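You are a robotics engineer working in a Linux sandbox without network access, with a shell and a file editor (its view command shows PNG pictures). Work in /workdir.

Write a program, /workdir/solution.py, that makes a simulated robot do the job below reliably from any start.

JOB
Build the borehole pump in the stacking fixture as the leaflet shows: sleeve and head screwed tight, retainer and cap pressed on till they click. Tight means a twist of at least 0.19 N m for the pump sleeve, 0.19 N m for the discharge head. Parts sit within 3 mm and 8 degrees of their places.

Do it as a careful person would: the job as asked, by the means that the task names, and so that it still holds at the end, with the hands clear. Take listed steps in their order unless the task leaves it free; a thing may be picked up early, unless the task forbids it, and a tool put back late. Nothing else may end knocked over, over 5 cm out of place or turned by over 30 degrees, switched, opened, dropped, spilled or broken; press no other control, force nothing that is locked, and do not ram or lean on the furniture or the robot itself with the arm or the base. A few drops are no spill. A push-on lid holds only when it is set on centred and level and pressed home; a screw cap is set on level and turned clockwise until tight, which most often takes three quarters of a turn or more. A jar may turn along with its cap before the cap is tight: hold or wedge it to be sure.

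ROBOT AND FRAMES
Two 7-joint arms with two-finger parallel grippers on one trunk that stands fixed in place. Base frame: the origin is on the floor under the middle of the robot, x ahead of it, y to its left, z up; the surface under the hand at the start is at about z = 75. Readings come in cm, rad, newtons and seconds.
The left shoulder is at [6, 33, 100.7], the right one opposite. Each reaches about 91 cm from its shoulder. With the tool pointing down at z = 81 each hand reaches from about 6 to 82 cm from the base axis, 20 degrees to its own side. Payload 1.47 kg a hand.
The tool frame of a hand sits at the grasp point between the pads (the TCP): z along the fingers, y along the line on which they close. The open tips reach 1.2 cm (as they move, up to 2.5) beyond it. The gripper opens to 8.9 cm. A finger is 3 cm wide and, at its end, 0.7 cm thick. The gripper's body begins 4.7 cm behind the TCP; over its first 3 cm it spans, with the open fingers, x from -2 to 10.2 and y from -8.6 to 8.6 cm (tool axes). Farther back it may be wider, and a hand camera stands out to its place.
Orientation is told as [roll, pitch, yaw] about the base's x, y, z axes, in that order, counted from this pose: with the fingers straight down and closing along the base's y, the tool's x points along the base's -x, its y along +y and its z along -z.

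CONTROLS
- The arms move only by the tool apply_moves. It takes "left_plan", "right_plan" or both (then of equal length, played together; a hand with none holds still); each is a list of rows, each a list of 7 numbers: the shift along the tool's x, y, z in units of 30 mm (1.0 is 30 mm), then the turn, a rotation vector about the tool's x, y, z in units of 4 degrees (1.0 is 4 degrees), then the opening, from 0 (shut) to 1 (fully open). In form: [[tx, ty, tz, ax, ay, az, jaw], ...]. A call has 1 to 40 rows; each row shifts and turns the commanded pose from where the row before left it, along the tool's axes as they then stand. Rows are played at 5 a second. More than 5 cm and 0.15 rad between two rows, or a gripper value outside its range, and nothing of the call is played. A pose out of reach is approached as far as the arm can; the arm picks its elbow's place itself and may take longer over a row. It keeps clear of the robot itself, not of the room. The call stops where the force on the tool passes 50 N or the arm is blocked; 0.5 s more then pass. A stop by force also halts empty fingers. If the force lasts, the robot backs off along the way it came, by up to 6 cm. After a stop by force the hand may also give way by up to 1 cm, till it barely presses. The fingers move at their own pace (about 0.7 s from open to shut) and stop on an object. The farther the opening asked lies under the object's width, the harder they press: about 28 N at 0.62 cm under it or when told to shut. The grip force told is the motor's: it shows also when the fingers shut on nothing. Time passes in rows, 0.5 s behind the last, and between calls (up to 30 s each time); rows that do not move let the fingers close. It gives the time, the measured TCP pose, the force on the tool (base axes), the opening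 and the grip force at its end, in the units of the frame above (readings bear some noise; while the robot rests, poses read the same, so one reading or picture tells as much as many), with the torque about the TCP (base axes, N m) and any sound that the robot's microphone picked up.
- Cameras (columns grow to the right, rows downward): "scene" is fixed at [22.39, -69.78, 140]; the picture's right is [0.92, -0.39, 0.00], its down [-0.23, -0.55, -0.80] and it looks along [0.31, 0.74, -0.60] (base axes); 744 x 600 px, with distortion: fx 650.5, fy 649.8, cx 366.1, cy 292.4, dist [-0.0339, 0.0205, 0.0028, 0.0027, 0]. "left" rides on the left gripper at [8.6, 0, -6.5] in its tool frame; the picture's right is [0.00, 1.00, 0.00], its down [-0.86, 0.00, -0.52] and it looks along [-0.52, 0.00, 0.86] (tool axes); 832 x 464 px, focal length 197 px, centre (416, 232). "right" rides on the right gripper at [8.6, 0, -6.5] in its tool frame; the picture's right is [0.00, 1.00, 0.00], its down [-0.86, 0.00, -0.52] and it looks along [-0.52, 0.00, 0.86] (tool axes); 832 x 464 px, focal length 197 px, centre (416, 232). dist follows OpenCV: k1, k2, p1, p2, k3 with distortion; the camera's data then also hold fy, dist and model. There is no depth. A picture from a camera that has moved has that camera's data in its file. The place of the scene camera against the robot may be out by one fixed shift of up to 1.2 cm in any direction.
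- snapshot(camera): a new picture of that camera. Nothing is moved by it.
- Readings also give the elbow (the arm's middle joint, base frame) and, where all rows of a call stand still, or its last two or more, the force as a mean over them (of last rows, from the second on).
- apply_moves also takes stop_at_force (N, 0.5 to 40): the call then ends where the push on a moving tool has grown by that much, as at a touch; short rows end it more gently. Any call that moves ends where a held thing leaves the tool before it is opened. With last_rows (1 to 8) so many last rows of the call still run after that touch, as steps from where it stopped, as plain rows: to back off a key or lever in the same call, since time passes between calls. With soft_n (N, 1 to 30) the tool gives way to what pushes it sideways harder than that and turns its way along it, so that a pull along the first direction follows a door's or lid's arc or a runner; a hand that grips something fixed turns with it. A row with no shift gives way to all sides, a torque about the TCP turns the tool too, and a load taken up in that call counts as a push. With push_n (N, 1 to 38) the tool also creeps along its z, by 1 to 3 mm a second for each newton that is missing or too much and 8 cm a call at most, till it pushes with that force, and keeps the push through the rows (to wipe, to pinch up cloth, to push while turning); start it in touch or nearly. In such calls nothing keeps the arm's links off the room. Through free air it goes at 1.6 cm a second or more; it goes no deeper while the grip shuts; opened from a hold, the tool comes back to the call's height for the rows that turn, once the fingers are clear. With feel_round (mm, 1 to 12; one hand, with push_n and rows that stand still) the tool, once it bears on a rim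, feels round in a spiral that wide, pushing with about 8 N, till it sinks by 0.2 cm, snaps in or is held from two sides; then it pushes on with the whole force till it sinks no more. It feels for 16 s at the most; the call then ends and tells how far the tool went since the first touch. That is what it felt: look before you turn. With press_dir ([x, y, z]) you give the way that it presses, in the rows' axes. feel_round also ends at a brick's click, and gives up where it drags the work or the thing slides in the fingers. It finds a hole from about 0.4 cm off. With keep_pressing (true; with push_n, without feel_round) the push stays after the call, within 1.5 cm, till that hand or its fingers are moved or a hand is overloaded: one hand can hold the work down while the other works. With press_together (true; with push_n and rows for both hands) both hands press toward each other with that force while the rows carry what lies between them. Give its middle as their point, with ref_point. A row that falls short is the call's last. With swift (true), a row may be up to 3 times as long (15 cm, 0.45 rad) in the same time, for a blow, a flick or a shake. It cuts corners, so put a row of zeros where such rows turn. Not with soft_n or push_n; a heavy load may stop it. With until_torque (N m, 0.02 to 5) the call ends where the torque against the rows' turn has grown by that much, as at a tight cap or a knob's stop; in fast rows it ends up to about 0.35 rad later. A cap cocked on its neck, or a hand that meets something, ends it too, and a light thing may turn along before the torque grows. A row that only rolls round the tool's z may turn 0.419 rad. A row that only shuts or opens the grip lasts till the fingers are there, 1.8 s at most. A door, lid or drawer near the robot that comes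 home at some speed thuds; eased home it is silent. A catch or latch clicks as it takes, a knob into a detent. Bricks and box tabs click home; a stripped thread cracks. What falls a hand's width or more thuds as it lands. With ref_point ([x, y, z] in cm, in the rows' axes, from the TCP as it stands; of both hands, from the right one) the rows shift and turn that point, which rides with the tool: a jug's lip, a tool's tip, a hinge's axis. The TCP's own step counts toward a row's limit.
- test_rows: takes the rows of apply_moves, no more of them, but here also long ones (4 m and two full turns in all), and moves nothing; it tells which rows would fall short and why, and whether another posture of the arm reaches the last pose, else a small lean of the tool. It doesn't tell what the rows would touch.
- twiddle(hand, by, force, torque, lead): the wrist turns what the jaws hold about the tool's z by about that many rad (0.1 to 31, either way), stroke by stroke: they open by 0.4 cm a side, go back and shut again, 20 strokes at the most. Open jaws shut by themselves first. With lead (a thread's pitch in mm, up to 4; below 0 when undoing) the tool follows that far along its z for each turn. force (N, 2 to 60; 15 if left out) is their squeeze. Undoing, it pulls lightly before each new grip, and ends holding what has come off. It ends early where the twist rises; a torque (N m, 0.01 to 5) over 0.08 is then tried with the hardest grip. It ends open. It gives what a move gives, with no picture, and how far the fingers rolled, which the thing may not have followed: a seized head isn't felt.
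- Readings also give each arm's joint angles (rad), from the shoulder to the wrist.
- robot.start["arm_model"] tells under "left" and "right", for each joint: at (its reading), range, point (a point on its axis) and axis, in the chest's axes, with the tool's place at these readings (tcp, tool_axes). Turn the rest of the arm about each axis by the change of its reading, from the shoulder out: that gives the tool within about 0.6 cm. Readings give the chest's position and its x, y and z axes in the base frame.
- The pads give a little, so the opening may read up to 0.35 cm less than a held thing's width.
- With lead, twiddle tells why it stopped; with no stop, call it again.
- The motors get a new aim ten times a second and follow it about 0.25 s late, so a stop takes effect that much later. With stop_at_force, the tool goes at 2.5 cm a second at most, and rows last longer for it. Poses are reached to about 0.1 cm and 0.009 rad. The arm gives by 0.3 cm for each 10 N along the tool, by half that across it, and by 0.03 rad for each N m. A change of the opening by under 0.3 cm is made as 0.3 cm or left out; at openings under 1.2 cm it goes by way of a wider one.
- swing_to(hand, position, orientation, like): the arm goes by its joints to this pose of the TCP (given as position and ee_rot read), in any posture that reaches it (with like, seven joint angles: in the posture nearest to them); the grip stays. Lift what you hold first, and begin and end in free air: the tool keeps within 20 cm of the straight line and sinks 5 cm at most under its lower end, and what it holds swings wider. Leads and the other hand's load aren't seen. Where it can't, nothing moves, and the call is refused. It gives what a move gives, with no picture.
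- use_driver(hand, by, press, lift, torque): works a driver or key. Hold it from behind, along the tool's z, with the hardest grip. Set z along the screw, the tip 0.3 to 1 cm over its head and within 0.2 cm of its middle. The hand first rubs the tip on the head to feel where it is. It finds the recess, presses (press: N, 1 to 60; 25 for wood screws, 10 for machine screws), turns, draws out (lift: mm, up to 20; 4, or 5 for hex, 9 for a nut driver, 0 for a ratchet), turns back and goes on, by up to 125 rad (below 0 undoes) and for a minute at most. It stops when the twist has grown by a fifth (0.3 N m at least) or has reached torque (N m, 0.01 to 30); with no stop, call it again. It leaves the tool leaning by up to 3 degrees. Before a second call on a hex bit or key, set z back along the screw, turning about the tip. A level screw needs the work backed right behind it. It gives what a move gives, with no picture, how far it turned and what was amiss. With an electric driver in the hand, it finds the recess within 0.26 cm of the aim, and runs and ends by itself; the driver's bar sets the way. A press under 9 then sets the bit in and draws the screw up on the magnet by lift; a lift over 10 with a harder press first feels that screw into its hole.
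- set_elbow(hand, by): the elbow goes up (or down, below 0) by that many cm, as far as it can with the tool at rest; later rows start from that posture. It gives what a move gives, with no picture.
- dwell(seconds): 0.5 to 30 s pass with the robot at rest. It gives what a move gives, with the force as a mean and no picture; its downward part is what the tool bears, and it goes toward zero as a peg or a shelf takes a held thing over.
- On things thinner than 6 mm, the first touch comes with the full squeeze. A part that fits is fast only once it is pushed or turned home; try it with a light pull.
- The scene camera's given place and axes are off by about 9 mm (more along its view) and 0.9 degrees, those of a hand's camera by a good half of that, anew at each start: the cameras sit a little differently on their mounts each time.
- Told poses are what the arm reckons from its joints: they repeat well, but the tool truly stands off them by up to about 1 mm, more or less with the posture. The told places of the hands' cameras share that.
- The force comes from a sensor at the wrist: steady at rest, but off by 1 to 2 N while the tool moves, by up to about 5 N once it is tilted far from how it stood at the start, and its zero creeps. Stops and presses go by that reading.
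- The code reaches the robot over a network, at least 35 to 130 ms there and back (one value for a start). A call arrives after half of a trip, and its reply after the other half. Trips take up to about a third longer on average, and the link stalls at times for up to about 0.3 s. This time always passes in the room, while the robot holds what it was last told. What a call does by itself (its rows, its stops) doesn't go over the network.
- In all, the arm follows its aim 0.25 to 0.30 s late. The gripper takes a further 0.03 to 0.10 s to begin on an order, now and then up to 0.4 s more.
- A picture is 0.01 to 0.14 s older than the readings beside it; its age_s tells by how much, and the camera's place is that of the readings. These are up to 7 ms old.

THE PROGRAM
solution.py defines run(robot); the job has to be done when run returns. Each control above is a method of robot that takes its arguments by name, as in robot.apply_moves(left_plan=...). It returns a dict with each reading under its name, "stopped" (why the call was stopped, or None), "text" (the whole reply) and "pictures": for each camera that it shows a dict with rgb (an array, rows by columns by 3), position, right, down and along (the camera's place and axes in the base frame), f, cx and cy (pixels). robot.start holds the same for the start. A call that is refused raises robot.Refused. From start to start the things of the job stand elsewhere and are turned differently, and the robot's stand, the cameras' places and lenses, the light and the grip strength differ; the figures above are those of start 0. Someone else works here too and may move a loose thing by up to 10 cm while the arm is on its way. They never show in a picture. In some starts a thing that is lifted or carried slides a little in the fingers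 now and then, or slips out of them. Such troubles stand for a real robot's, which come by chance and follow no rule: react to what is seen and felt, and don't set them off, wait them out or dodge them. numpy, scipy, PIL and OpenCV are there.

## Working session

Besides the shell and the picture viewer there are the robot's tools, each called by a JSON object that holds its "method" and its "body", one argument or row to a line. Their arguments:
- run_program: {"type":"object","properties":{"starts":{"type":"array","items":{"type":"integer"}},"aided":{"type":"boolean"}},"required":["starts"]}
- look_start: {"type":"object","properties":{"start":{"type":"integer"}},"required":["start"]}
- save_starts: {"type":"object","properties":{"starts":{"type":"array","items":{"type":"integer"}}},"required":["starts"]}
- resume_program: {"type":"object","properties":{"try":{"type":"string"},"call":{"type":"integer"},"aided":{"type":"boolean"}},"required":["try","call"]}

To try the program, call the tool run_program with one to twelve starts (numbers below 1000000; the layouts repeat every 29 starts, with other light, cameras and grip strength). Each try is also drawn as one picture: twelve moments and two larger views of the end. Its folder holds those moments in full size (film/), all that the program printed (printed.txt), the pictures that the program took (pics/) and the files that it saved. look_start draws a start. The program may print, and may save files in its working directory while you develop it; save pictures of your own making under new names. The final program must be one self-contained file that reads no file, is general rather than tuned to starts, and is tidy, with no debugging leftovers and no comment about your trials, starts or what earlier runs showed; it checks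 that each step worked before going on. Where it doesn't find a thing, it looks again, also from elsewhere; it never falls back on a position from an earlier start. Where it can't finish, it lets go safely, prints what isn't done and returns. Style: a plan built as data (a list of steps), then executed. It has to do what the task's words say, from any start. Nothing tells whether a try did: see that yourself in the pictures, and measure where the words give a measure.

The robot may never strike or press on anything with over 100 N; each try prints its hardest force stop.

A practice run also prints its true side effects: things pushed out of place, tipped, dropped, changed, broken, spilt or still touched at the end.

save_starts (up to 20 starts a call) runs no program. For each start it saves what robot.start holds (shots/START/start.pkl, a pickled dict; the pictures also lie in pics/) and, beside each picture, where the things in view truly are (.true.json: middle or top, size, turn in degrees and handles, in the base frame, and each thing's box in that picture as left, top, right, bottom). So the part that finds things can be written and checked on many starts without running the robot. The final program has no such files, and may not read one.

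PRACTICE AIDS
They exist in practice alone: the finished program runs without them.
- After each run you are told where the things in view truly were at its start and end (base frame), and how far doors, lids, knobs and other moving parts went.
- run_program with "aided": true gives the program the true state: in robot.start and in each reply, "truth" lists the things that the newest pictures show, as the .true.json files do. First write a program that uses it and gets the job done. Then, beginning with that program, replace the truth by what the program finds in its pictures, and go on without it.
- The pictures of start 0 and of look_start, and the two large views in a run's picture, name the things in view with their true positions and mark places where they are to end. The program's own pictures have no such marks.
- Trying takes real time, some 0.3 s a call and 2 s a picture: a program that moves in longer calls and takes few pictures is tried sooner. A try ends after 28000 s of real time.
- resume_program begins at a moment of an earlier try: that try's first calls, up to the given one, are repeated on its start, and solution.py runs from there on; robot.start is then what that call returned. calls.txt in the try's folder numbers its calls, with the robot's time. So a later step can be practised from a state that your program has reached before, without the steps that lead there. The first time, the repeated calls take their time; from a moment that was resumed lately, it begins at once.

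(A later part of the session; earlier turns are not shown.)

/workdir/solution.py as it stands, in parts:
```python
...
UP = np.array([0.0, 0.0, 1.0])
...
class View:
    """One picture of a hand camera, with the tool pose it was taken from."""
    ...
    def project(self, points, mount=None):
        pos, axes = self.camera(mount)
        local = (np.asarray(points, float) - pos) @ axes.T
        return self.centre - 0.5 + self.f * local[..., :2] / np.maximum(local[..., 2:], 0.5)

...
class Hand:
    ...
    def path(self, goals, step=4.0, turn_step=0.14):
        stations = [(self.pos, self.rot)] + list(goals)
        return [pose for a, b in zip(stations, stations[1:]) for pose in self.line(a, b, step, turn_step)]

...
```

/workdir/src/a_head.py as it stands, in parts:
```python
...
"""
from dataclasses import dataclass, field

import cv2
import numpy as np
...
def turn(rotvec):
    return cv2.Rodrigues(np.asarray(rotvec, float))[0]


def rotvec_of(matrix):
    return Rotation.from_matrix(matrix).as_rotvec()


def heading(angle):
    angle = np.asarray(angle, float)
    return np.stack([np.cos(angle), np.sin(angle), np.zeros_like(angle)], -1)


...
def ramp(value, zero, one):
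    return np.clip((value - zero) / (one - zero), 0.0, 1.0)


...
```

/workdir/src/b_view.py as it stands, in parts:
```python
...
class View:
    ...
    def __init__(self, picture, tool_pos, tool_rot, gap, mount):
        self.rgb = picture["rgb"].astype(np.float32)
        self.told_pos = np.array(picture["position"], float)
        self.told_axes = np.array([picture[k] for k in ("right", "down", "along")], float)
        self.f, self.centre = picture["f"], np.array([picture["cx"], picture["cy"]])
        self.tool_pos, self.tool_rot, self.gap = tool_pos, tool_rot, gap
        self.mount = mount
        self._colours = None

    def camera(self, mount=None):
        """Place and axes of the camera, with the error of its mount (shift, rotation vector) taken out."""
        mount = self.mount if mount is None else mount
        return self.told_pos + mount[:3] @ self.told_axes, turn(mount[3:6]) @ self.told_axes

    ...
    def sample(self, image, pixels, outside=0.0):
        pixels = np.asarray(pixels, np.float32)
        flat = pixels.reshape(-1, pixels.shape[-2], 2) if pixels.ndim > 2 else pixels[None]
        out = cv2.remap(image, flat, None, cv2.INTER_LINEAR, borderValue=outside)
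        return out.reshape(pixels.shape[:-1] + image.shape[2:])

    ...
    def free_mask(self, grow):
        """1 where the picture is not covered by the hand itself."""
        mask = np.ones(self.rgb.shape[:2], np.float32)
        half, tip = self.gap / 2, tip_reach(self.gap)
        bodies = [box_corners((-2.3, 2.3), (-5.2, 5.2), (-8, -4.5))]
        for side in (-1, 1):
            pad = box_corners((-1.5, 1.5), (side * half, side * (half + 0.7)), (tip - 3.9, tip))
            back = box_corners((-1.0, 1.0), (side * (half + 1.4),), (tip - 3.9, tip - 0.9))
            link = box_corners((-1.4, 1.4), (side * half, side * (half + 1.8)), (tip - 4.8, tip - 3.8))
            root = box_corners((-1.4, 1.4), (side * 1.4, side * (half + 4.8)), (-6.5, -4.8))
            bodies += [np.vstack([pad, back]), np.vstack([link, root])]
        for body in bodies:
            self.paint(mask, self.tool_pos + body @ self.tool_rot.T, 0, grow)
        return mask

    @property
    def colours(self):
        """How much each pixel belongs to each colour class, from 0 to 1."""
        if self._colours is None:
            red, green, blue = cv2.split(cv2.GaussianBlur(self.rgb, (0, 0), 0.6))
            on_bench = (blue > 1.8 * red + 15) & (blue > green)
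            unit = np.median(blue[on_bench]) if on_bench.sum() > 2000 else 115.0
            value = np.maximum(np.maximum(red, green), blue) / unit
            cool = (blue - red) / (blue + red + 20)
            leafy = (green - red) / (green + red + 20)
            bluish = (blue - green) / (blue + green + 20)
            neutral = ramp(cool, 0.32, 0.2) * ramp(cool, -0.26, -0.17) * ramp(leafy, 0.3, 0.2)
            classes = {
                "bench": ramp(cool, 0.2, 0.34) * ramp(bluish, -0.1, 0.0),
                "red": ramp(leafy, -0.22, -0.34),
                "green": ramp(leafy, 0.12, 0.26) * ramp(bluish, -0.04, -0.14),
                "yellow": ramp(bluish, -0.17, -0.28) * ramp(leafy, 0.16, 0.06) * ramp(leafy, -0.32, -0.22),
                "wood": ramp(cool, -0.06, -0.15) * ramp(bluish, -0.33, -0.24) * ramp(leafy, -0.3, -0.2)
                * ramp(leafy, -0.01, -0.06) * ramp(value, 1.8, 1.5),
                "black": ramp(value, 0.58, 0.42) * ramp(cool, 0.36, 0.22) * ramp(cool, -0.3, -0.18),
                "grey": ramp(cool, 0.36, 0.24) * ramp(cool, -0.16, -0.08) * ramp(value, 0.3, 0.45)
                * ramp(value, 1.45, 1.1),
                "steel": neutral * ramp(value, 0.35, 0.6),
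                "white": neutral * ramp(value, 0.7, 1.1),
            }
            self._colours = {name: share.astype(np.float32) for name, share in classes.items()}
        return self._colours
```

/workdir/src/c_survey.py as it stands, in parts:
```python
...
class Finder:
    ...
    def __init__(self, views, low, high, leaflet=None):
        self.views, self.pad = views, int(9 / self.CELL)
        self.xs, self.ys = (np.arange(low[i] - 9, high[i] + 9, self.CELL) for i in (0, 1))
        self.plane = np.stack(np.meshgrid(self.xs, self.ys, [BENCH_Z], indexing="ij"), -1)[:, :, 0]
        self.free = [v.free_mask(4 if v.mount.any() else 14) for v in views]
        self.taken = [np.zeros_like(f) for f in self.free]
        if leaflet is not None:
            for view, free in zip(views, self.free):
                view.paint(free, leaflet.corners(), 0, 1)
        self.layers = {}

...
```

{"method": "run_program", "body": {
  "starts": [0,27,3],
  "aided": true
}}

```text
start 0: the program ran to its end; ended at 169 s after 93 calls; force stops 0; side effects: none; picture: runs/007_start0/film.png
truly, at the start (base frame, cm): intake housing middle [46.4, 23.5, 77.8], turned 50.0 degrees; pump shaft middle [56.1, 29.0, 82.5], turned -69.0 degrees; stage impeller middle [34.5, 18.3, 76.2], turned -118.0 degrees; stage diffuser middle [61.5, 3.9, 76.2], turned -112.0 degrees; stage impeller middle [48.6, 42.1, 76.2], turned -40.0 degrees; stage diffuser middle [39.2, 8.6, 76.2], turned 151.0 degrees; stage impeller middle [35.3, 27.2, 76.2], turned 56.0 degrees; stage diffuser middle [32.0, -23.6, 76.2], turned 154.0 degrees; stage impeller middle [38.3, 39.9, 76.2], turned 140.0 degrees; stage diffuser middle [40.5, -1.8, 76.2], turned -76.0 degrees;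 top bearing middle [60.5, 19.0, 75.8], turned 55.0 degrees; valve poppet middle [57.4, -8.6, 76.8], turned 36.0 degrees; pump sleeve middle [74.0, -23.1, 77.7], turned -69.0 degrees; discharge head middle [41.6, -20.3, 77.5], turned -53.0 degrees; valve retainer middle [50.3, -12.7, 75.9], turned -90.0 degrees; outlet cap middle [50.9, -24.4, 75.6], turned 150.0 degrees
truly, at the end (base frame, cm): intake housing middle [46.4, 23.5, 77.8], turned 50.0 degrees; pump shaft middle [56.1, 29.0, 82.5], turned -69.0 degrees; stage impeller middle [34.5, 18.3, 76.2], turned -118.0 degrees; stage diffuser middle [39.2, 8.6, 76.2], turned 151.0 degrees; stage impeller middle [35.3, 27.2, 76.2], turned 56.0 degrees; stage diffuser middle [32.0, -23.6, 76.2], turned 154.0 degrees; stage impeller middle [38.3, 39.9, 76.2], turned 140.0 degrees; stage diffuser middle [40.5, -1.8, 76.2], turned -76.0 degrees; top bearing middle [60.5, 19.0, 75.8], turned 55.0 degrees; pump sleeve middle [74.0, -23.1, 77.7], turned -69.0 degrees; discharge head middle [41.6, -20.3, 77.5], turned -53.0 degrees; outlet cap middle [50.5, -30.2, 75.6], turned 146.0 degrees; shaft block middle [56.1, 29.0, 76.2], turned -69.0 degrees
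   1.01  0.    1.19 -1.67] 111.7
right None [-0.03 -0.02  0.01] [-0.001 -0.002  0.005] [0.375, 1.255, -1.047, 0.878, 1.419, 1.656, 1.035] [-0.03  1.03  0.02  0.95  0.49  1.29  1.24] 120.6
right None [-0.03 -0.05  0.01] [-0.003  0.001 -0.002] [1.138, 1.124, -0.993, 1.192, 0.911, 1.269, -1.97] [ 0.59  0.86 -0.    1.25  0.    1.04 -1.57] 129.4
right None [ 0.02 -0.06  0.03] [ 0.002 -0.001  0.002] [1.339, 1.333, -1.18, 1.138, 0.672, 1.22, -1.71] [ 0.77  0.96 -0.03  1.15 -0.51  1.17 -1.17] 131.6
right None [-0.03  0.    0.06] [ 0.006 -0.001  0.001] [1.332, 0.909, -1.14, 1.747, 0.925, 1.124, -2.128] [ 0.44  0.5  -0.    1.81  0.    0.83 -1.57] 133.8
right None [ 0.02 -0.05  0.03] [ 0.003 -0.001  0.001] [1.197, 0.922, -1.136, 1.724, 0.927, 1.133, -2.244] [ 0.32  0.52 -0.    1.79  0.    0.84 -1.69] 135.7
right None [-0.02 -0.01  0.04] [ 0.003  0.001 -0.   ] [1.564, 1.196, -1.269, 1.71, 0.712, 1.056, -1.831] [ 0.63  0.6  -0.01  1.73 -0.59  1.   -1.03] 137.8
right None [-0.08 -0.05 -0.01] [0.    0.    0.002] [1.419, 0.789, -1.293, 2.215, 0.991, 0.955, -2.251] [ 0.19  0.25 -0.    2.29  0.    0.6  -1.57] 140.3
right None [ 0.01 -0.05  0.01] [0.    0.    0.002] [1.246, 0.794, -1.281, 2.192, 0.988, 0.96, -2.398] [ 0.04  0.26 -0.    2.27  0.    0.61 -1.72] 142.1
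right None [-0.06 -0.03 -0.03] [0.005 0.001 0.001] [1.122, 1.077, -1.379, 2.11, 1.456, 1.618, 0.473] [-0.    0.36 -0.01  2.19  0.69  0.83  0.84] 148.1
right None [ 0.05 -0.07  0.09] [0.    0.    0.003] [1.562, 0.819, -1.248, 2.096, 0.97, 0.997, -2.227] [ 0.43  0.32 -0.    2.17  0.    0.65 -1.57] 154.8
right None [ 0.   -0.08  0.03] [ 0.001 -0.002  0.003] [1.407, 0.831, -1.241, 2.077, 0.976, 1.004, -2.368] [ 0.29  0.33 -0.    2.15  0.    0.66 -1.71] 156.7
right None [-0.02 -0.06  0.07] [0.    0.002 0.   ] [1.799, 1.162, -1.306, 2.059, 0.787, 0.941, -1.883] [ 0.62  0.42  0.    2.07 -0.66  0.87 -0.88] 158.8
right None [ 0.04 -0.06  0.05] [-0.003  0.001  0.005] [1.986, 0.719, -1.658, 2.487, 0.915, 0.976, -2.248] [ 0.34 -0.07 -0.    2.56 -0.    0.65 -1.57] 161.3
right None [-0.03 -0.13  0.02] [-0.002  0.     0.003] [1.782, 0.667, -1.635, 2.471, 0.869, 0.937, -2.4] [ 0.16 -0.05 -0.    2.54 -0.    0.65 -1.75] 163.1
right None [ 0.02 -0.06  0.02] [-0.003  0.001 -0.002] [2.121, 1.098, -1.503, 2.447, 0.785, 0.942, -1.906] [ 0.54  0.07  0.05  2.46 -0.66  0.86 -0.82] 165.3
right None [ 0.   -0.12  0.02] [ 0.001 -0.002 -0.001] [2.044, 0.621, -2.604, 2.358, 0.312, 1.346, -2.66] [-0.41 -0.52 -0.    2.37 -0.    1.29 -2.35] 169.1

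start 27: the program crashed; ended at 6 s after 1 calls; force stops 0; side effects: none; picture: runs/007_start27/film.png
truly, at the start (base frame, cm): intake housing middle [72.5, 38.0, 77.8], turned 87.0 degrees; pump shaft middle [70.6, 27.5, 82.5], turned -87.0 degrees; stage impeller middle [61.6, 21.1, 76.2], turned 40.0 degrees; stage diffuser middle [52.1, -7.9, 76.2], turned -179.0 degrees; stage impeller middle [59.9, 31.8, 76.2], turned 138.0 degrees; stage diffuser middle [46.7, 9.5, 76.2], turned -106.0 degrees; stage impeller middle [48.0, 18.5, 76.2], turned -98.0 degrees; stage diffuser middle [50.7, 30.0, 76.2], turned 70.0 degrees; stage impeller middle [54.5, 8.9, 76.2], turned -114.0 degrees; stage diffuser middle [45.1, -0.1, 76.2], turned -138.0 degrees; top bearing middle [71.2, 51.8, 75.8], turned 127.0 degrees; valve poppet middle [54.0, -0.3, 76.8], turned -32.0 degrees; pump sleeve middle [68.4, -11.2, 77.7], turned 121.0 degrees; discharge head middle [64.7, -30.2, 77.5], turned 180.0 degrees; valve retainer middle [73.7, -23.6, 75.9], turned 2.0 degrees; outlet cap middle [47.2, -14.9, 75.6], turned -154.0 degrees
truly, at the end (base frame, cm): intake housing middle [72.5, 38.0, 77.8], turned 87.0 degrees; pump shaft middle [70.6, 27.5, 82.5], turned -87.0 degrees; stage impeller middle [61.6, 21.1, 76.2], turned 40.0 degrees; stage diffuser middle [52.1, -7.9, 76.2], turned -179.0 degrees; stage impeller middle [59.9, 31.8, 76.2], turned 138.0 degrees; stage diffuser middle [46.7, 9.5, 76.2], turned -106.0 degrees; stage impeller middle [48.0, 18.5, 76.2], turned -98.0 degrees; stage diffuser middle [50.7, 30.0, 76.2], turned 70.0 degrees; stage impeller middle [54.5, 8.9, 76.2], turned -114.0 degrees; stage diffuser middle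 [45.1, -0.1, 76.2], turned -138.0 degrees; top bearing middle [71.2, 51.8, 75.8], turned 127.0 degrees; valve poppet middle [54.0, -0.3, 76.8], turned -32.0 degrees; pump sleeve middle [68.4, -11.2, 77.7], turned 121.0 degrees; discharge head middle [64.7, -30.2, 77.5], turned 180.0 degrees; valve retainer middle [73.7, -23.6, 75.9], turned 2.0 degrees; outlet cap middle [47.2, -14.9, 75.6], turned -154.0 degrees
right None [-0.02  0.04  0.02] [-0.002  0.005 -0.002] [0.297, -0.627, -0.55, 2.354, -0.323, 1.354, -2.03] [-0.41 -0.52  0.    2.37 -0.    1.29 -2.35] 5.5
Traceback (most recent call last):
  File "solution.py", line 546, in run
    go(h,c-rot@[8.6,0,-6.5],rot); shot(h,'survey')
    ~~^^^^^^^^^^^^^^^^^^^^^^^^^^
  File "solution.py", line 532, in go
    st=h.route(np.array(pos,float),rot,O,hub)
  File "solution.py", line 511, in route
    raise Trouble("no free way for the %s hand" % self.name)
<run_path>.Trouble: no free way for the left hand

start 3: the program ran to its end; ended at 148 s after 87 calls; force stops 0; side effects: none; picture: runs/007_start3/film.png
truly, at the start (base frame, cm): intake housing middle [21.3, 14.6, 77.8], turned 107.0 degrees; pump shaft middle [43.7, 19.8, 82.5], turned -122.0 degrees; stage impeller middle [37.4, 40.8, 76.2], turned -70.0 degrees; stage diffuser middle [47.7, -21.8, 76.2], turned 172.0 degrees; stage impeller middle [34.3, 26.0, 76.2], turned -104.0 degrees; stage diffuser middle [28.7, -3.8, 76.2], turned 175.0 degrees; stage impeller middle [51.9, 2.5, 76.2], turned -112.0 degrees; stage diffuser middle [39.1, -12.3, 76.2], turned -81.0 degrees; stage impeller middle [33.2, 7.7, 76.2], turned 175.0 degrees; stage diffuser middle [35.2, -23.5, 76.2], turned 148.0 degrees; top bearing middle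 [32.6, 16.9, 75.8], turned -49.0 degrees; valve poppet middle [32.3, -37.2, 76.8], turned 0.0 degrees; pump sleeve middle [43.9, -39.2, 77.7], turned 58.0 degrees; discharge head middle [58.6, -33.3, 77.5], turned -7.0 degrees; valve retainer middle [25.6, -11.4, 75.9], turned 179.0 degrees; outlet cap middle [26.8, -43.9, 75.6], turned 117.0 degrees
truly, at the end (base frame, cm): intake housing middle [21.3, 14.6, 77.8], turned 107.0 degrees; pump shaft middle [43.7, 19.8, 82.5], turned -122.0 degrees; stage impeller middle [37.4, 40.8, 76.2], turned -70.0 degrees; stage diffuser middle [47.7, -21.8, 76.2], turned 172.0 degrees; stage impeller middle [34.3, 26.0, 76.2], turned -104.0 degrees; stage diffuser middle [28.7, -3.8, 76.2], turned 175.0 degrees; stage impeller middle [51.9, 2.5, 76.2], turned -112.0 degrees; stage diffuser middle [39.1, -12.3, 76.2], turned -81.0 degrees; stage impeller middle [33.2, 7.7, 76.2], turned 175.0 degrees; stage diffuser middle [35.2, -23.5, 76.2], turned 148.0 degrees; top bearing middle [32.6, 16.9, 75.8], turned -49.0 degrees; valve poppet middle [32.3, -37.2, 76.8], turned 0.0 degrees; pump sleeve middle [43.9, -39.2, 77.7], turned 58.0 degrees; discharge head middle [58.6, -33.3, 77.5], turned -7.0 degrees; valve retainer middle [25.6, -11.4, 75.9], turned 179.0 degrees; outlet cap middle [26.8, -43.9, 75.6], turned 117.0 degrees
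 97.2
right None [-0.11 -0.01  0.02] [ 0.     0.    -0.003] [-0.162, 0.368, 0.026, 1.977, -0.014, 0.796, -1.689] [-0.14  0.37 -0.    1.97  0.    0.8  -1.7 ] 98.9
right None [-0.06 -0.04  0.03] [-0.001  0.     0.   ] [0.26, 0.457, -0.086, 1.918, -0.567, 0.949, -1.007] [ 0.18  0.46 -0.    1.91 -0.61  0.97 -0.98] 101.0
right None [-0.08 -0.04  0.03] [ 0.002 -0.001  0.001] [0.155, 0.152, 0.105, 2.386, -0.024, 0.602, -1.555] [ 0.26  0.16 -0.    2.38  0.    0.6  -1.57] 103.3
right None [-0.04 -0.05 -0.01] [ 0.002 -0.001  0.001] [0.059, 0.169, 0.04, 2.363, -0.007, 0.607, -1.73] [ 0.1   0.17 -0.    2.36  0.    0.61 -1.73] 105.0
right None [-0.1  -0.02 -0.02] [ 0.001  0.    -0.003] [0.424, 0.271, 0.049, 2.281, -0.702, 0.84, -0.815] [ 0.45  0.27  0.02  2.28 -0.69  0.83 -0.82] 107.1
right None [-0.1   0.    0.02] [-0.003 -0.004 -0.002] [0.068, -0.065, -0.232, 2.539, -0.026, 0.66, -1.548] [-0.16 -0.06 -0.    2.54  0.    0.66 -1.57] 109.6
right None [-0.11 -0.    0.04] [-0.003 -0.004 -0.004] [-0.017, -0.047, -0.326, 2.519, -0.026, 0.663, -1.73] [-0.34 -0.04 -0.    2.51  0.    0.67 -1.75] 111.3
right None [-0.09  0.    0.01] [ 0.003  0.003 -0.002] [0.154, 0.072, -0.075, 2.445, -0.642, 0.869, -0.846] [ 0.03  0.07  0.05  2.44 -0.66  0.87 -0.84] 113.5
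right None [-0.1   0.08 -0.01] [-0.002  0.    -0.002] [0.126, -0.45, -0.337, 2.939, -0.246, 0.644, -1.393] [-0.16 -0.43 -0.    2.94 -0.    0.63 -1.57] 115.6
right None [-0.12 -0.03 -0.01] [-0.002 -0.002 -0.002] [-0.002, -0.431, -0.485, 2.906, -0.333, 0.646, -1.59] [-0.42 -0.39 -0.    2.91 -0.    0.62 -1.83] 117.3
right None [-0.03  0.04  0.02] [ 0.002 -0.004  0.001] [0.061, -0.227, 0.119, 2.833, -0.632, 0.812, -0.733] [ 0.07 -0.22  0.11  2.83 -0.64  0.82 -0.73] 119.4
right None [-0.09 -0.    0.  ] [-0.002  0.001 -0.004] [-0.478, -0.244, -0.391, 2.936, 0.59, 0.71, 0.703] [-0.72 -0.22 -0.13  2.92  0.67  0.75  0.64] 126.1
right None [-0.05  0.    0.05] [-0.     0.003  0.   ] [0.829, -0.25, 0.005, 2.871, 0.005, 0.524, -1.574] [ 0.83 -0.25 -0.    2.87 -0.    0.52 -1.57] 134.3
right None [-0.02 -0.02  0.04] [-0.     0.003 -0.002] [0.721, -0.222, -0.134, 2.843, -0.058, 0.522, -1.765] [ 0.6  -0.22 -0.    2.85 -0.    0.52 -1.81] 136.0
right None [0.01 0.01 0.03] [0.003 0.002 0.001] [0.412, -0.066, 0.129, 2.742, 0.74, 0.773, 0.656] [ 0.63 -0.07 -0.09  2.75  0.72  0.76  0.68] 141.9
right None [-0.04 -0.11 -0.04] [ 0.005 -0.    -0.001] [0.723, -0.862, -0.813, 2.33, -0.579, 1.501, -1.775] [-0.41 -0.52 -0.    2.37 -0.    1.29 -2.35] 148.2
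```

```bash
cd /workdir
cat > dev/load.py <<'E'
import sys,time,pickle,glob,json; sys.path.insert(0,'dev')
exec(''.join(open(f).read() for f in sorted(glob.glob('/workdir/src/*.py'))))
np.set_printoptions(precision=3,suppress=True,linewidth=160)
def crop(v,P,w=70,s=3,draw=None):
    u,vv=v.project(P); M=np.array([[-s,0,s*(u+w)],[0,-s,s*(vv+w)]],float)
    im=cv2.warpAffine(v.rgb[:,:,::-1].astype(np.uint8),M,(int(2*w*s),int(2*w*s)),flags=cv2.INTER_CUBIC)
    for pts,col in (draw or []):
        for q in np.asarray(pts).reshape(-1,2)@M[:,:2].T+M[:,2]: cv2.circle(im,(int(round(q[0]*16)),int(round(q[1]*16))),14,col,-1,cv2.LINE_AA,4)
    return im
def sheet(ims,n,name='view/a.png'):
    ims=list(ims)
    while len(ims)%n: ims.append(np.zeros_like(ims[0]))
    cv2.imwrite(name,np.vstack([np.hstack(ims[i:i+n]) for i in range(0,len(ims),n)]))
def load(path):
    D=pickle.load(open(path,'rb')); M={'left':np.zeros(6),'right':np.zeros(6)}
    for o in D['out']: o['v']=View(o['pic'],o['pos'],o['rot'],o['gap'],M[o['hand']])
    D['M']=M
    return D
def true_pos(o,kind):
    c=[t for t in o['truth'] if t['name'].endswith(kind)]
    if not c: return None
    t=min(c,key=lambda t:np.linalg.norm(np.array(t['centre'][:2])-o['pos'][:2]))
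    return np.array(t['centre'][:2]+[75.]),np.radians(t['yaw'])
E
python3 -c "
exec(open('dev/load.py').read())
D=load('runs/007_start0/out.pkl'); ims=[]
for o in D['out']:
    if o['tag'] in('survey','fixture'): continue
    t=true_pos(o,o['tag'])
    if t is None: continue
    if abs(o['rot'][2,2])>0.95 and o['tag'] not in ('sleeve','shaft'): continue
    big=o['tag'] in ('sleeve','shaft')
    ims.append(crop(o['v'],t[0]+(7 if o['tag']=='shaft' else 2)*UP,*((120,2) if big else (48,5))))
sheet(ims,4)
"
```

```text
(no output)
```

View /workdir/view/a.png

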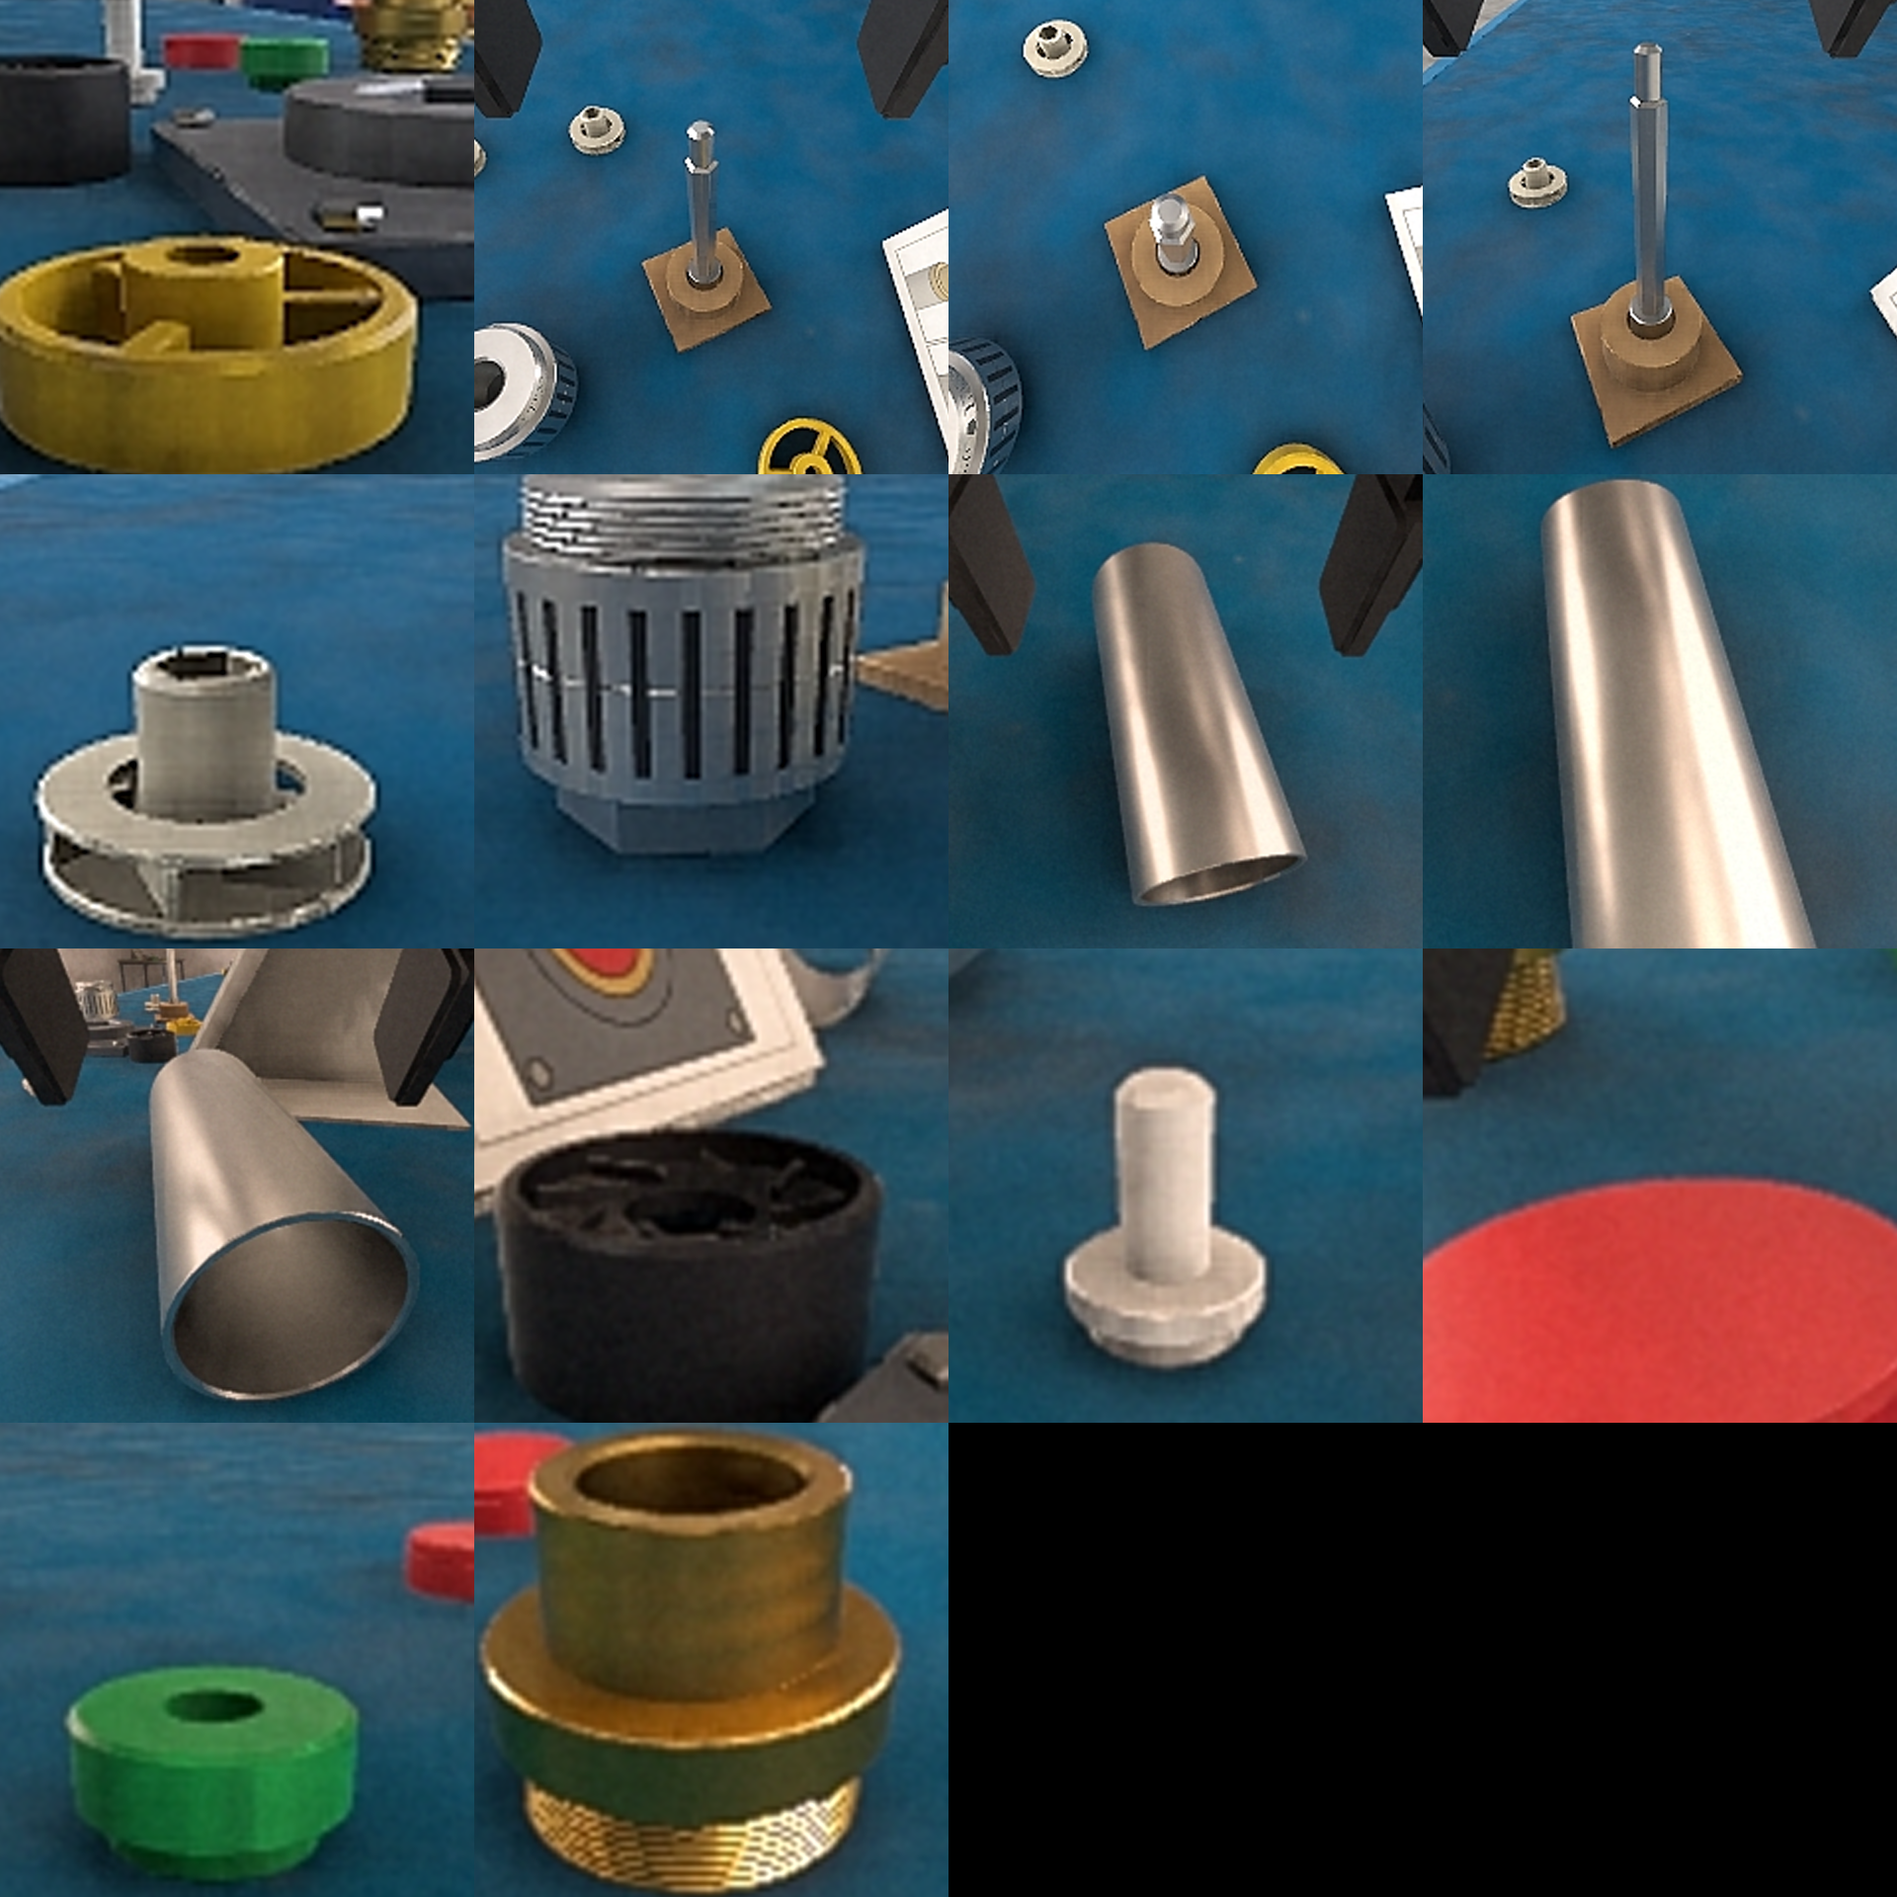

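```bash
cd /workdir; cat > src/d_fit.py <<'E'

# ---------------------------------------------------------------- fitting edge models

@dataclass
class Shape:
    """A body about its z axis, with z = 0 at its foot."""
    rings: list                                    # solid rings: inner radius, outer radius, bottom, top
    circles: list = field(default_factory=list)    # edges: radius, height
    walls: list = field(default_factory=list)      # outlines of cylinders: radius, bottom, top
    lines: list = field(default_factory=list)      # straight edges: two ends
    boxes: list = field(default_factory=list)      # solid boxes: low corner, high corner

    def hides(self, points, eye):
        """Whether the body lies between each point and the eye."""
        ways = eye - points
        ways /= np.linalg.norm(ways, axis=1, keepdims=True)
        probes = points[:, None] + ways[:, None] * np.r_[0.12:1:0.12, 1:7:0.3, 7:14:0.7][:, None]
        radius, z = np.hypot(probes[..., 0], probes[..., 1]), probes[..., 2]
        hidden = np.zeros(radius.shape, bool)
        for inner, outer, bottom, top in self.rings:
            hidden |= (radius > inner + 0.04 * (inner > 0)) & (radius < outer - 0.04) & (z > bottom + 0.04) \
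                & (z < top - 0.04)
        for low, high in self.boxes:
            hidden |= np.all((probes > np.add(low, 0.04)) & (probes < np.subtract(high, 0.04)), -1)
        return hidden.any(1)

    def edges(self, eye):
        """Points and tangents of the edges that can be seen from the eye."""
        points, tangents, segments = [], [], list(self.lines)
        for radius, z in self.circles:
            angles = np.linspace(0, 2 * np.pi, 2 * int(radius * 14 + 4), endpoint=False) + np.arctan2(eye[1], eye[0])
            points.append(radius * heading(angles) + z * UP)
            tangents.append(heading(angles + np.pi / 2))
        for radius, bottom, top in self.walls:
            for side in (-1, 1):
                angle = np.arctan2(eye[1], eye[0]) + side * np.arccos(min(radius / np.hypot(*eye[:2]), 1))
                segments.append((radius * heading(angle) + bottom * UP, radius * heading(angle) + top * UP))
        for a, b in segments:
            way = np.subtract(b, a)
            count = int(np.linalg.norm(way) / 0.28) + 1
            points.append(a + np.outer((np.arange(count) + 1) / (count + 1), way))
            tangents.append(np.tile(way / np.linalg.norm(way), (count, 1)))
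        points, tangents = np.vstack(points), np.vstack(tangents)
        shown = ~self.hides(points, eye)
        return points[shown], tangents[shown]


def polygon(corners):
    return list(zip(corners, np.roll(corners, 1, 0)))


def hexagon(across_flats, z):
    """Edges of a hexagon with flats facing along x."""
    return polygon(across_flats / np.sqrt(3) * heading(np.radians(np.arange(30, 390, 60))) + z * UP)


def rectangle(x, y, z):
    return polygon(np.array([[x, y, z], [-x, y, z], [-x, -y, z], [x, -y, z]]))


@dataclass
class Body:
    """A shape at a pose."""
    shape: Shape
    pos: np.ndarray
    rot: np.ndarray = field(default_factory=lambda: np.eye(3))

    def local(self, points):
        return (points - self.pos) @ self.rot

    def moved(self, change):
        return Body(self.shape, self.pos + change[:3], turn(change[3:6]) @ self.rot)


class Sighting:
    """The edges of a body in one view: where the model puts them, and where the picture has them."""

    def __init__(self, view, body, blockers=(), reach=0):
        self.view = view
        eye = view.camera()[0]
        local, tangents = body.shape.edges(body.local(eye))
        points = body.pos + local @ body.rot.T
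        pixels = view.project(points)
        along = view.project(points + 0.02 * tangents @ body.rot.T) - pixels
        lengths = np.linalg.norm(along, axis=1)
        keep = (view.sample(view.free_mask(2 if view.mount.any() else 12), pixels) > 0.99) & (lengths > 1e-3)
        for other in blockers:
            keep &= ~other.shape.hides(other.local(points), other.local(eye))
        self.share = keep.mean()
        self.local, pixels, along = local[keep], pixels[keep], along[keep] / lengths[keep, None]
        self.normals = np.stack([-along[:, 1], along[:, 0]], 1)
        self.found, self.weights = pixels, np.zeros(len(pixels))
        if len(pixels) > 5:
            self.trace(pixels + self.best_shift(pixels, reach) if reach else pixels, along)

    def strength(self, pixels):
        """The colour contrast across each edge point, from 0 to 1."""
        dx, dy = (self.view.sample(slope, pixels, (0, 0, 0)) for slope in self.view.slopes)
        across = np.linalg.norm(dx * self.normals[:, :1] + dy * self.normals[:, 1:], axis=-1)
        total = np.sqrt((dx ** 2 + dy ** 2).sum(-1)) + 1.5
        return across / (across + 6) * (across / total) ** 3

    def best_shift(self, pixels, reach):
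        steps = np.arange(-reach, reach + 0.1)
        shifts = np.stack(np.meshgrid(steps, steps), -1).reshape(-1, 2)
        scores = self.strength(pixels + shifts[:, None]).mean(1)
        return shifts[(scores * (1 - 0.06 * (shifts ** 2).sum(1) / reach ** 2)).argmax()]

    def trace(self, pixels, along):
        offsets = np.arange(-2.5, 2.51, 0.25)
        line = pixels + offsets[:, None, None] * self.normals
        contrast = 0
        for side in (-0.8, 0, 0.8):
            dx, dy = (self.view.sample(slope, line + side * along, (0, 0, 0)) for slope in self.view.slopes)
            contrast = contrast + dx * self.normals[:, :1] + dy * self.normals[:, 1:]
        contrast = ndimage.gaussian_filter1d(np.linalg.norm(contrast / 3, axis=-1), 1.6, axis=0, mode="nearest")
        is_peak = (contrast[1:-1] >= contrast[:-2]) & (contrast[1:-1] > contrast[2:])
        best = (is_peak * contrast[1:-1] * np.exp(-offsets[1:-1, None] ** 2 / 4)).argmax(0)
        index = np.arange(len(pixels))
        before, peak, after = contrast[best, index], contrast[best + 1, index], contrast[best + 2, index]
        fine = np.clip((after - before) / np.maximum(4 * peak - 2 * before - 2 * after, 1e-6), -0.5, 0.5)
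        self.found = pixels + (offsets[best + 1] + 0.25 * fine)[:, None] * self.normals
        self.weights = is_peak[best, index] * ramp(peak, 1.5, 9)

    def misses(self, body, mount=None):
        pixels = self.view.project(body.pos + self.local @ body.rot.T, mount)
        return ((pixels - self.found) * self.normals).sum(1)

    def support(self, body):
        """The share of the visible edges that the picture bears out."""
        if len(self.local) <= 5:
            return 0.0
        return float(np.mean((np.abs(self.misses(body)) < 1.0) * ramp(self.weights, 0, 0.4)))


def robust(misses, weights):
    return np.sign(misses) * np.sqrt(weights * np.log1p((misses / 0.5) ** 2)) * 0.5


def fit(body, views, spreads, reach=6, blockers=(), axes=np.eye(3)):
    """Moves a body onto its edges in the views.

    spreads: how far it is expected to be off, as shifts along and turns about the given axes; 0 where it is fixed.
    Returns the moved body and the share of its edges that the pictures bear out.
    """
    spreads = np.asarray(spreads, float)
    basis = (np.kron(np.eye(2), axes) * spreads)[:, spreads > 0]
    amounts, moved = np.zeros(basis.shape[1]), body
    for search in (reach, 0, 0):
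        sightings = [Sighting(view, moved, blockers, search) for view in views]

        def residuals(x):
            trial = body.moved(basis @ x)
            if search:
                return np.concatenate([s.misses(trial) * np.sqrt(s.weights) * 0.5 for s in sightings] + [0.5 * x])
            return np.concatenate([robust(s.misses(trial), s.weights) for s in sightings] + [0.7 * x])

        amounts = optimize.least_squares(residuals, amounts, diff_step=None, max_nfev=20).x
        moved = body.moved(basis @ amounts)
    counts = [len(s.local) + 1e-6 for s in sightings]
    return moved, float(np.average([s.support(moved) for s in sightings], weights=counts))


def calibrate(mount, fixture, views):
    """Finds the error of a hand camera's mount, and the fixture's place as that arm reckons it."""
    spreads = np.array([0.5, 0.5, 0.5, 0.01, 0.01, 0.01])
    free = np.eye(6)[:, [0, 1, 5]]
    state, moved = np.r_[mount, 0, 0, 0], fixture
    for search in (16, 8, 3, 0, 0):
        sightings = [Sighting(view, moved, (), search) for view in views]

        def residuals(x):
            trial = fixture.moved(free @ x[6:])
            misses = [s.misses(trial, x[:6]) * (0.25 if search else 1) for s in sightings]
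            return np.concatenate([robust(m, s.weights) for m, s in zip(misses, sightings)] + [x[:6] / spreads])

        state = optimize.least_squares(residuals, state, x_scale=np.r_[spreads, 1, 1, 0.05], max_nfev=30).x
        mount[:], moved = state[:6], fixture.moved(free @ state[6:])
    return moved, min(s.support(moved) for s in sightings)

E
cat > src/d_shapes.py <<'E'

SHAPES = {
    "fixture": Shape([(2.3, 3.8, 1, 2.2)], [(3.8, 2.2), (3.8, 1.0)], [(3.8, 1, 2.2)],
                     rectangle(5.5, 6.5, 1.0) + rectangle(5.5, 6.5, 0.0) + hexagon(4.3, 2.2),
                     [((-5.5, -6.5, 0), (5.5, 6.5, 1))]),
    "housing": Shape([(0, 2.8, 1.2, 3.0), (1.0, 2.8, 3.0, 4.4), (1.0, 2.45, 4.4, 5.5), (1.05, 2.2, 5.4, 5.6)],
                     [(2.8, 1.2), (2.8, 4.4), (2.25, 5.6), (1.05, 5.6)], [(2.8, 1.2, 4.4)]),
    "impeller": Shape([(0, 2, 0, 0.15), (1.2, 2, 0.85, 1), (0.6, 0.8, 0, 2.4)],
                      [(2, 0), (2, 1), (1.2, 1), (0.8, 2.4)], [(0.8, 1, 2.4)]),
    "diffuser": Shape([(2.15, 2.4, 0, 2.4), (0.9, 2.4, 1.8, 2.0)], [(2.4, 0), (2.4, 2.4), (0.9, 2.0)], [(2.4, 0, 2.4)]),
    "bearing": Shape([(2.05, 2.4, 0, 1.2), (0.45, 0.95, 0, 1.6)], [(2.4, 0), (2.4, 1.2), (2.05, 1.2), (0.95, 1.6), (0.45, 1.6)],
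                     [(2.4, 0, 1.2)]),
    "poppet": Shape([(0, 1.0, 0, 0.4), (0, 1.35, 0.4, 0.9), (0, 0.6, 0, 3.7)], [(1.35, 0.9), (1.35, 0.4), (1.0, 0), (0.55, 3.65)],
                    [(0.6, 0.9, 3.6)]),
    "retainer": Shape([(0.65, 1.45, 0, 0.6), (0.65, 1.8, 0.6, 1.8)], [(1.8, 0.6), (1.8, 1.8), (0.65, 1.8), (1.45, 0)],
                      [(1.8, 0.6, 1.8)]),
    "head": Shape([(1.5, 2.45, 0, 1.6), (1.0, 2.8, 1.6, 2.8), (1.5, 2.0, 2.8, 5.0)],
                  [(2.8, 1.6), (2.8, 2.8), (2.0, 5.0), (1.5, 5.0), (2.45, 0)], [(2.0, 2.8, 5.0), (2.8, 1.6, 2.8)]),
    "cap": Shape([(0, 2.15, 0, 1.3)], [(2.15, 0), (2.15, 1.3)], [(2.15, 0, 1.3)]),
    "sleeve": Shape([(2.5, 2.7, 0, 13.4)], [(2.7, 0), (2.7, 13.4)], [(2.7, 0, 13.4)]),
    "shaft": Shape([(0, 0.9, 0, 2.4), (0, 0.58, 0, 12.2), (0, 0.45, 0, 13.8)], [(0.9, 2.4), (0.4, 13.7)],
                   [(0.58, 2.6, 12.0), (0.45, 12.3, 13.6), (0.9, 0, 2.4)]),
}

E
python3 - <<'E'
import re
s=open('/workdir/src/b_view.py').read()
s=s.replace("        self._colours = None\n","        self._masks = {}\n")
s=s.replace('''        mask = np.ones(self.rgb.shape[:2], np.float32)
        half''','''        key = (grow, self.mount.tobytes())
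        if key in self._masks:
            return self._masks[key]
        mask = self._masks[key] = np.ones(self.rgb.shape[:2], np.float32)
        mask[:3], mask[-3:], mask[:, :3], mask[:, -3:] = 0, 0, 0, 0
        half''')
i=s.index("    @property")
body=s[i:].replace("    @property","    @cached_property").replace("        if self._colours is None:\n","")
lines=body.split('\n'); out=[]
for l in lines:
    if l.startswith('            '): l=l[4:]
    out.append(l)
body='\n'.join(out).replace("self._colours = {name","return {name").replace("        return self._colours\n","")
s=s[:i]+'''    @cached_property
    def slopes(self):
        smooth = cv2.GaussianBlur(self.rgb, (0, 0), 0.6)
        return [cv2.Scharr(smooth, cv2.CV_32F, dx, 1 - dx, scale=1 / 32) for dx in (1, 0)]

'''+body
open('/workdir/src/b_view.py','w').write(s)
s=open('/workdir/src/a_head.py').read().replace("from dataclasses import dataclass, field\n","from dataclasses import dataclass, field\nfrom functools import cached_property\n")
open('/workdir/src/a_head.py','w').write(s)
s=open('/workdir/src/c_survey.py').read().replace("v.free_mask(4 if v.mount.any() else 14) for","v.free_mask(4 if v.mount.any() else 14).copy() for")
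open('/workdir/src/c_survey.py','w').write(s)
E
cat >> dev/load.py <<'E'
def overlay(v,b,w=70,s=3,blockers=(),at=None):
    g=Sighting(v,b,blockers)
    px=v.project(b.pos+g.local@b.rot.T)
    return crop(v,b.pos+b.rot[:,2]*1.5 if at is None else at,w,s,[(px,(0,0,255)),(g.found[g.weights>0.3],(0,255,0))])
def calib(D):
    D['fix']={}
    for h in ('left','right'):
        vs=[o['v'] for o in D['out'] if o['tag']=='fixture' and o['hand']==h]
        b,q=calibrate(D['M'][h],Body(SHAPES['fixture'],D['F']),vs); D['fix'][h]=b
        print(h,len(vs),D['M'][h],b.pos,rotvec_of(b.rot),round(q,2))
E
python3 -c "
exec(open('dev/load.py').read())
ims=[]
for s in (0,3):
    D=load(f'runs/007_start{s}/out.pkl'); t=time.time(); calib(D); print(time.time()-t)
    ims+=[overlay(o['v'],D['fix'][o['hand']],90,3.5) for o in D['out'] if o['tag']=='fixture'][1::5]
sheet(ims,3)
"
```

```text
left 7 [-0.407  0.034  0.445 -0.003 -0.001  0.007] [52.953 10.02  75.   ] [0.    0.    0.004] 0.74
right 7 [-0.243  0.126 -0.721 -0.     0.001 -0.001] [52.992 10.099 75.   ] [ 0.     0.    -0.005] 0.76
5.046346426010132
left 7 [-0.057 -0.038  0.094 -0.001  0.004 -0.004] [43.102  0.044 75.   ] [0.    0.    0.004] 0.68
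right 7 [ 0.26   0.289 -0.55   0.004  0.001  0.006] [43.091 -0.043 75.   ] [ 0.     0.    -0.011] 0.71
4.010173082351685
```

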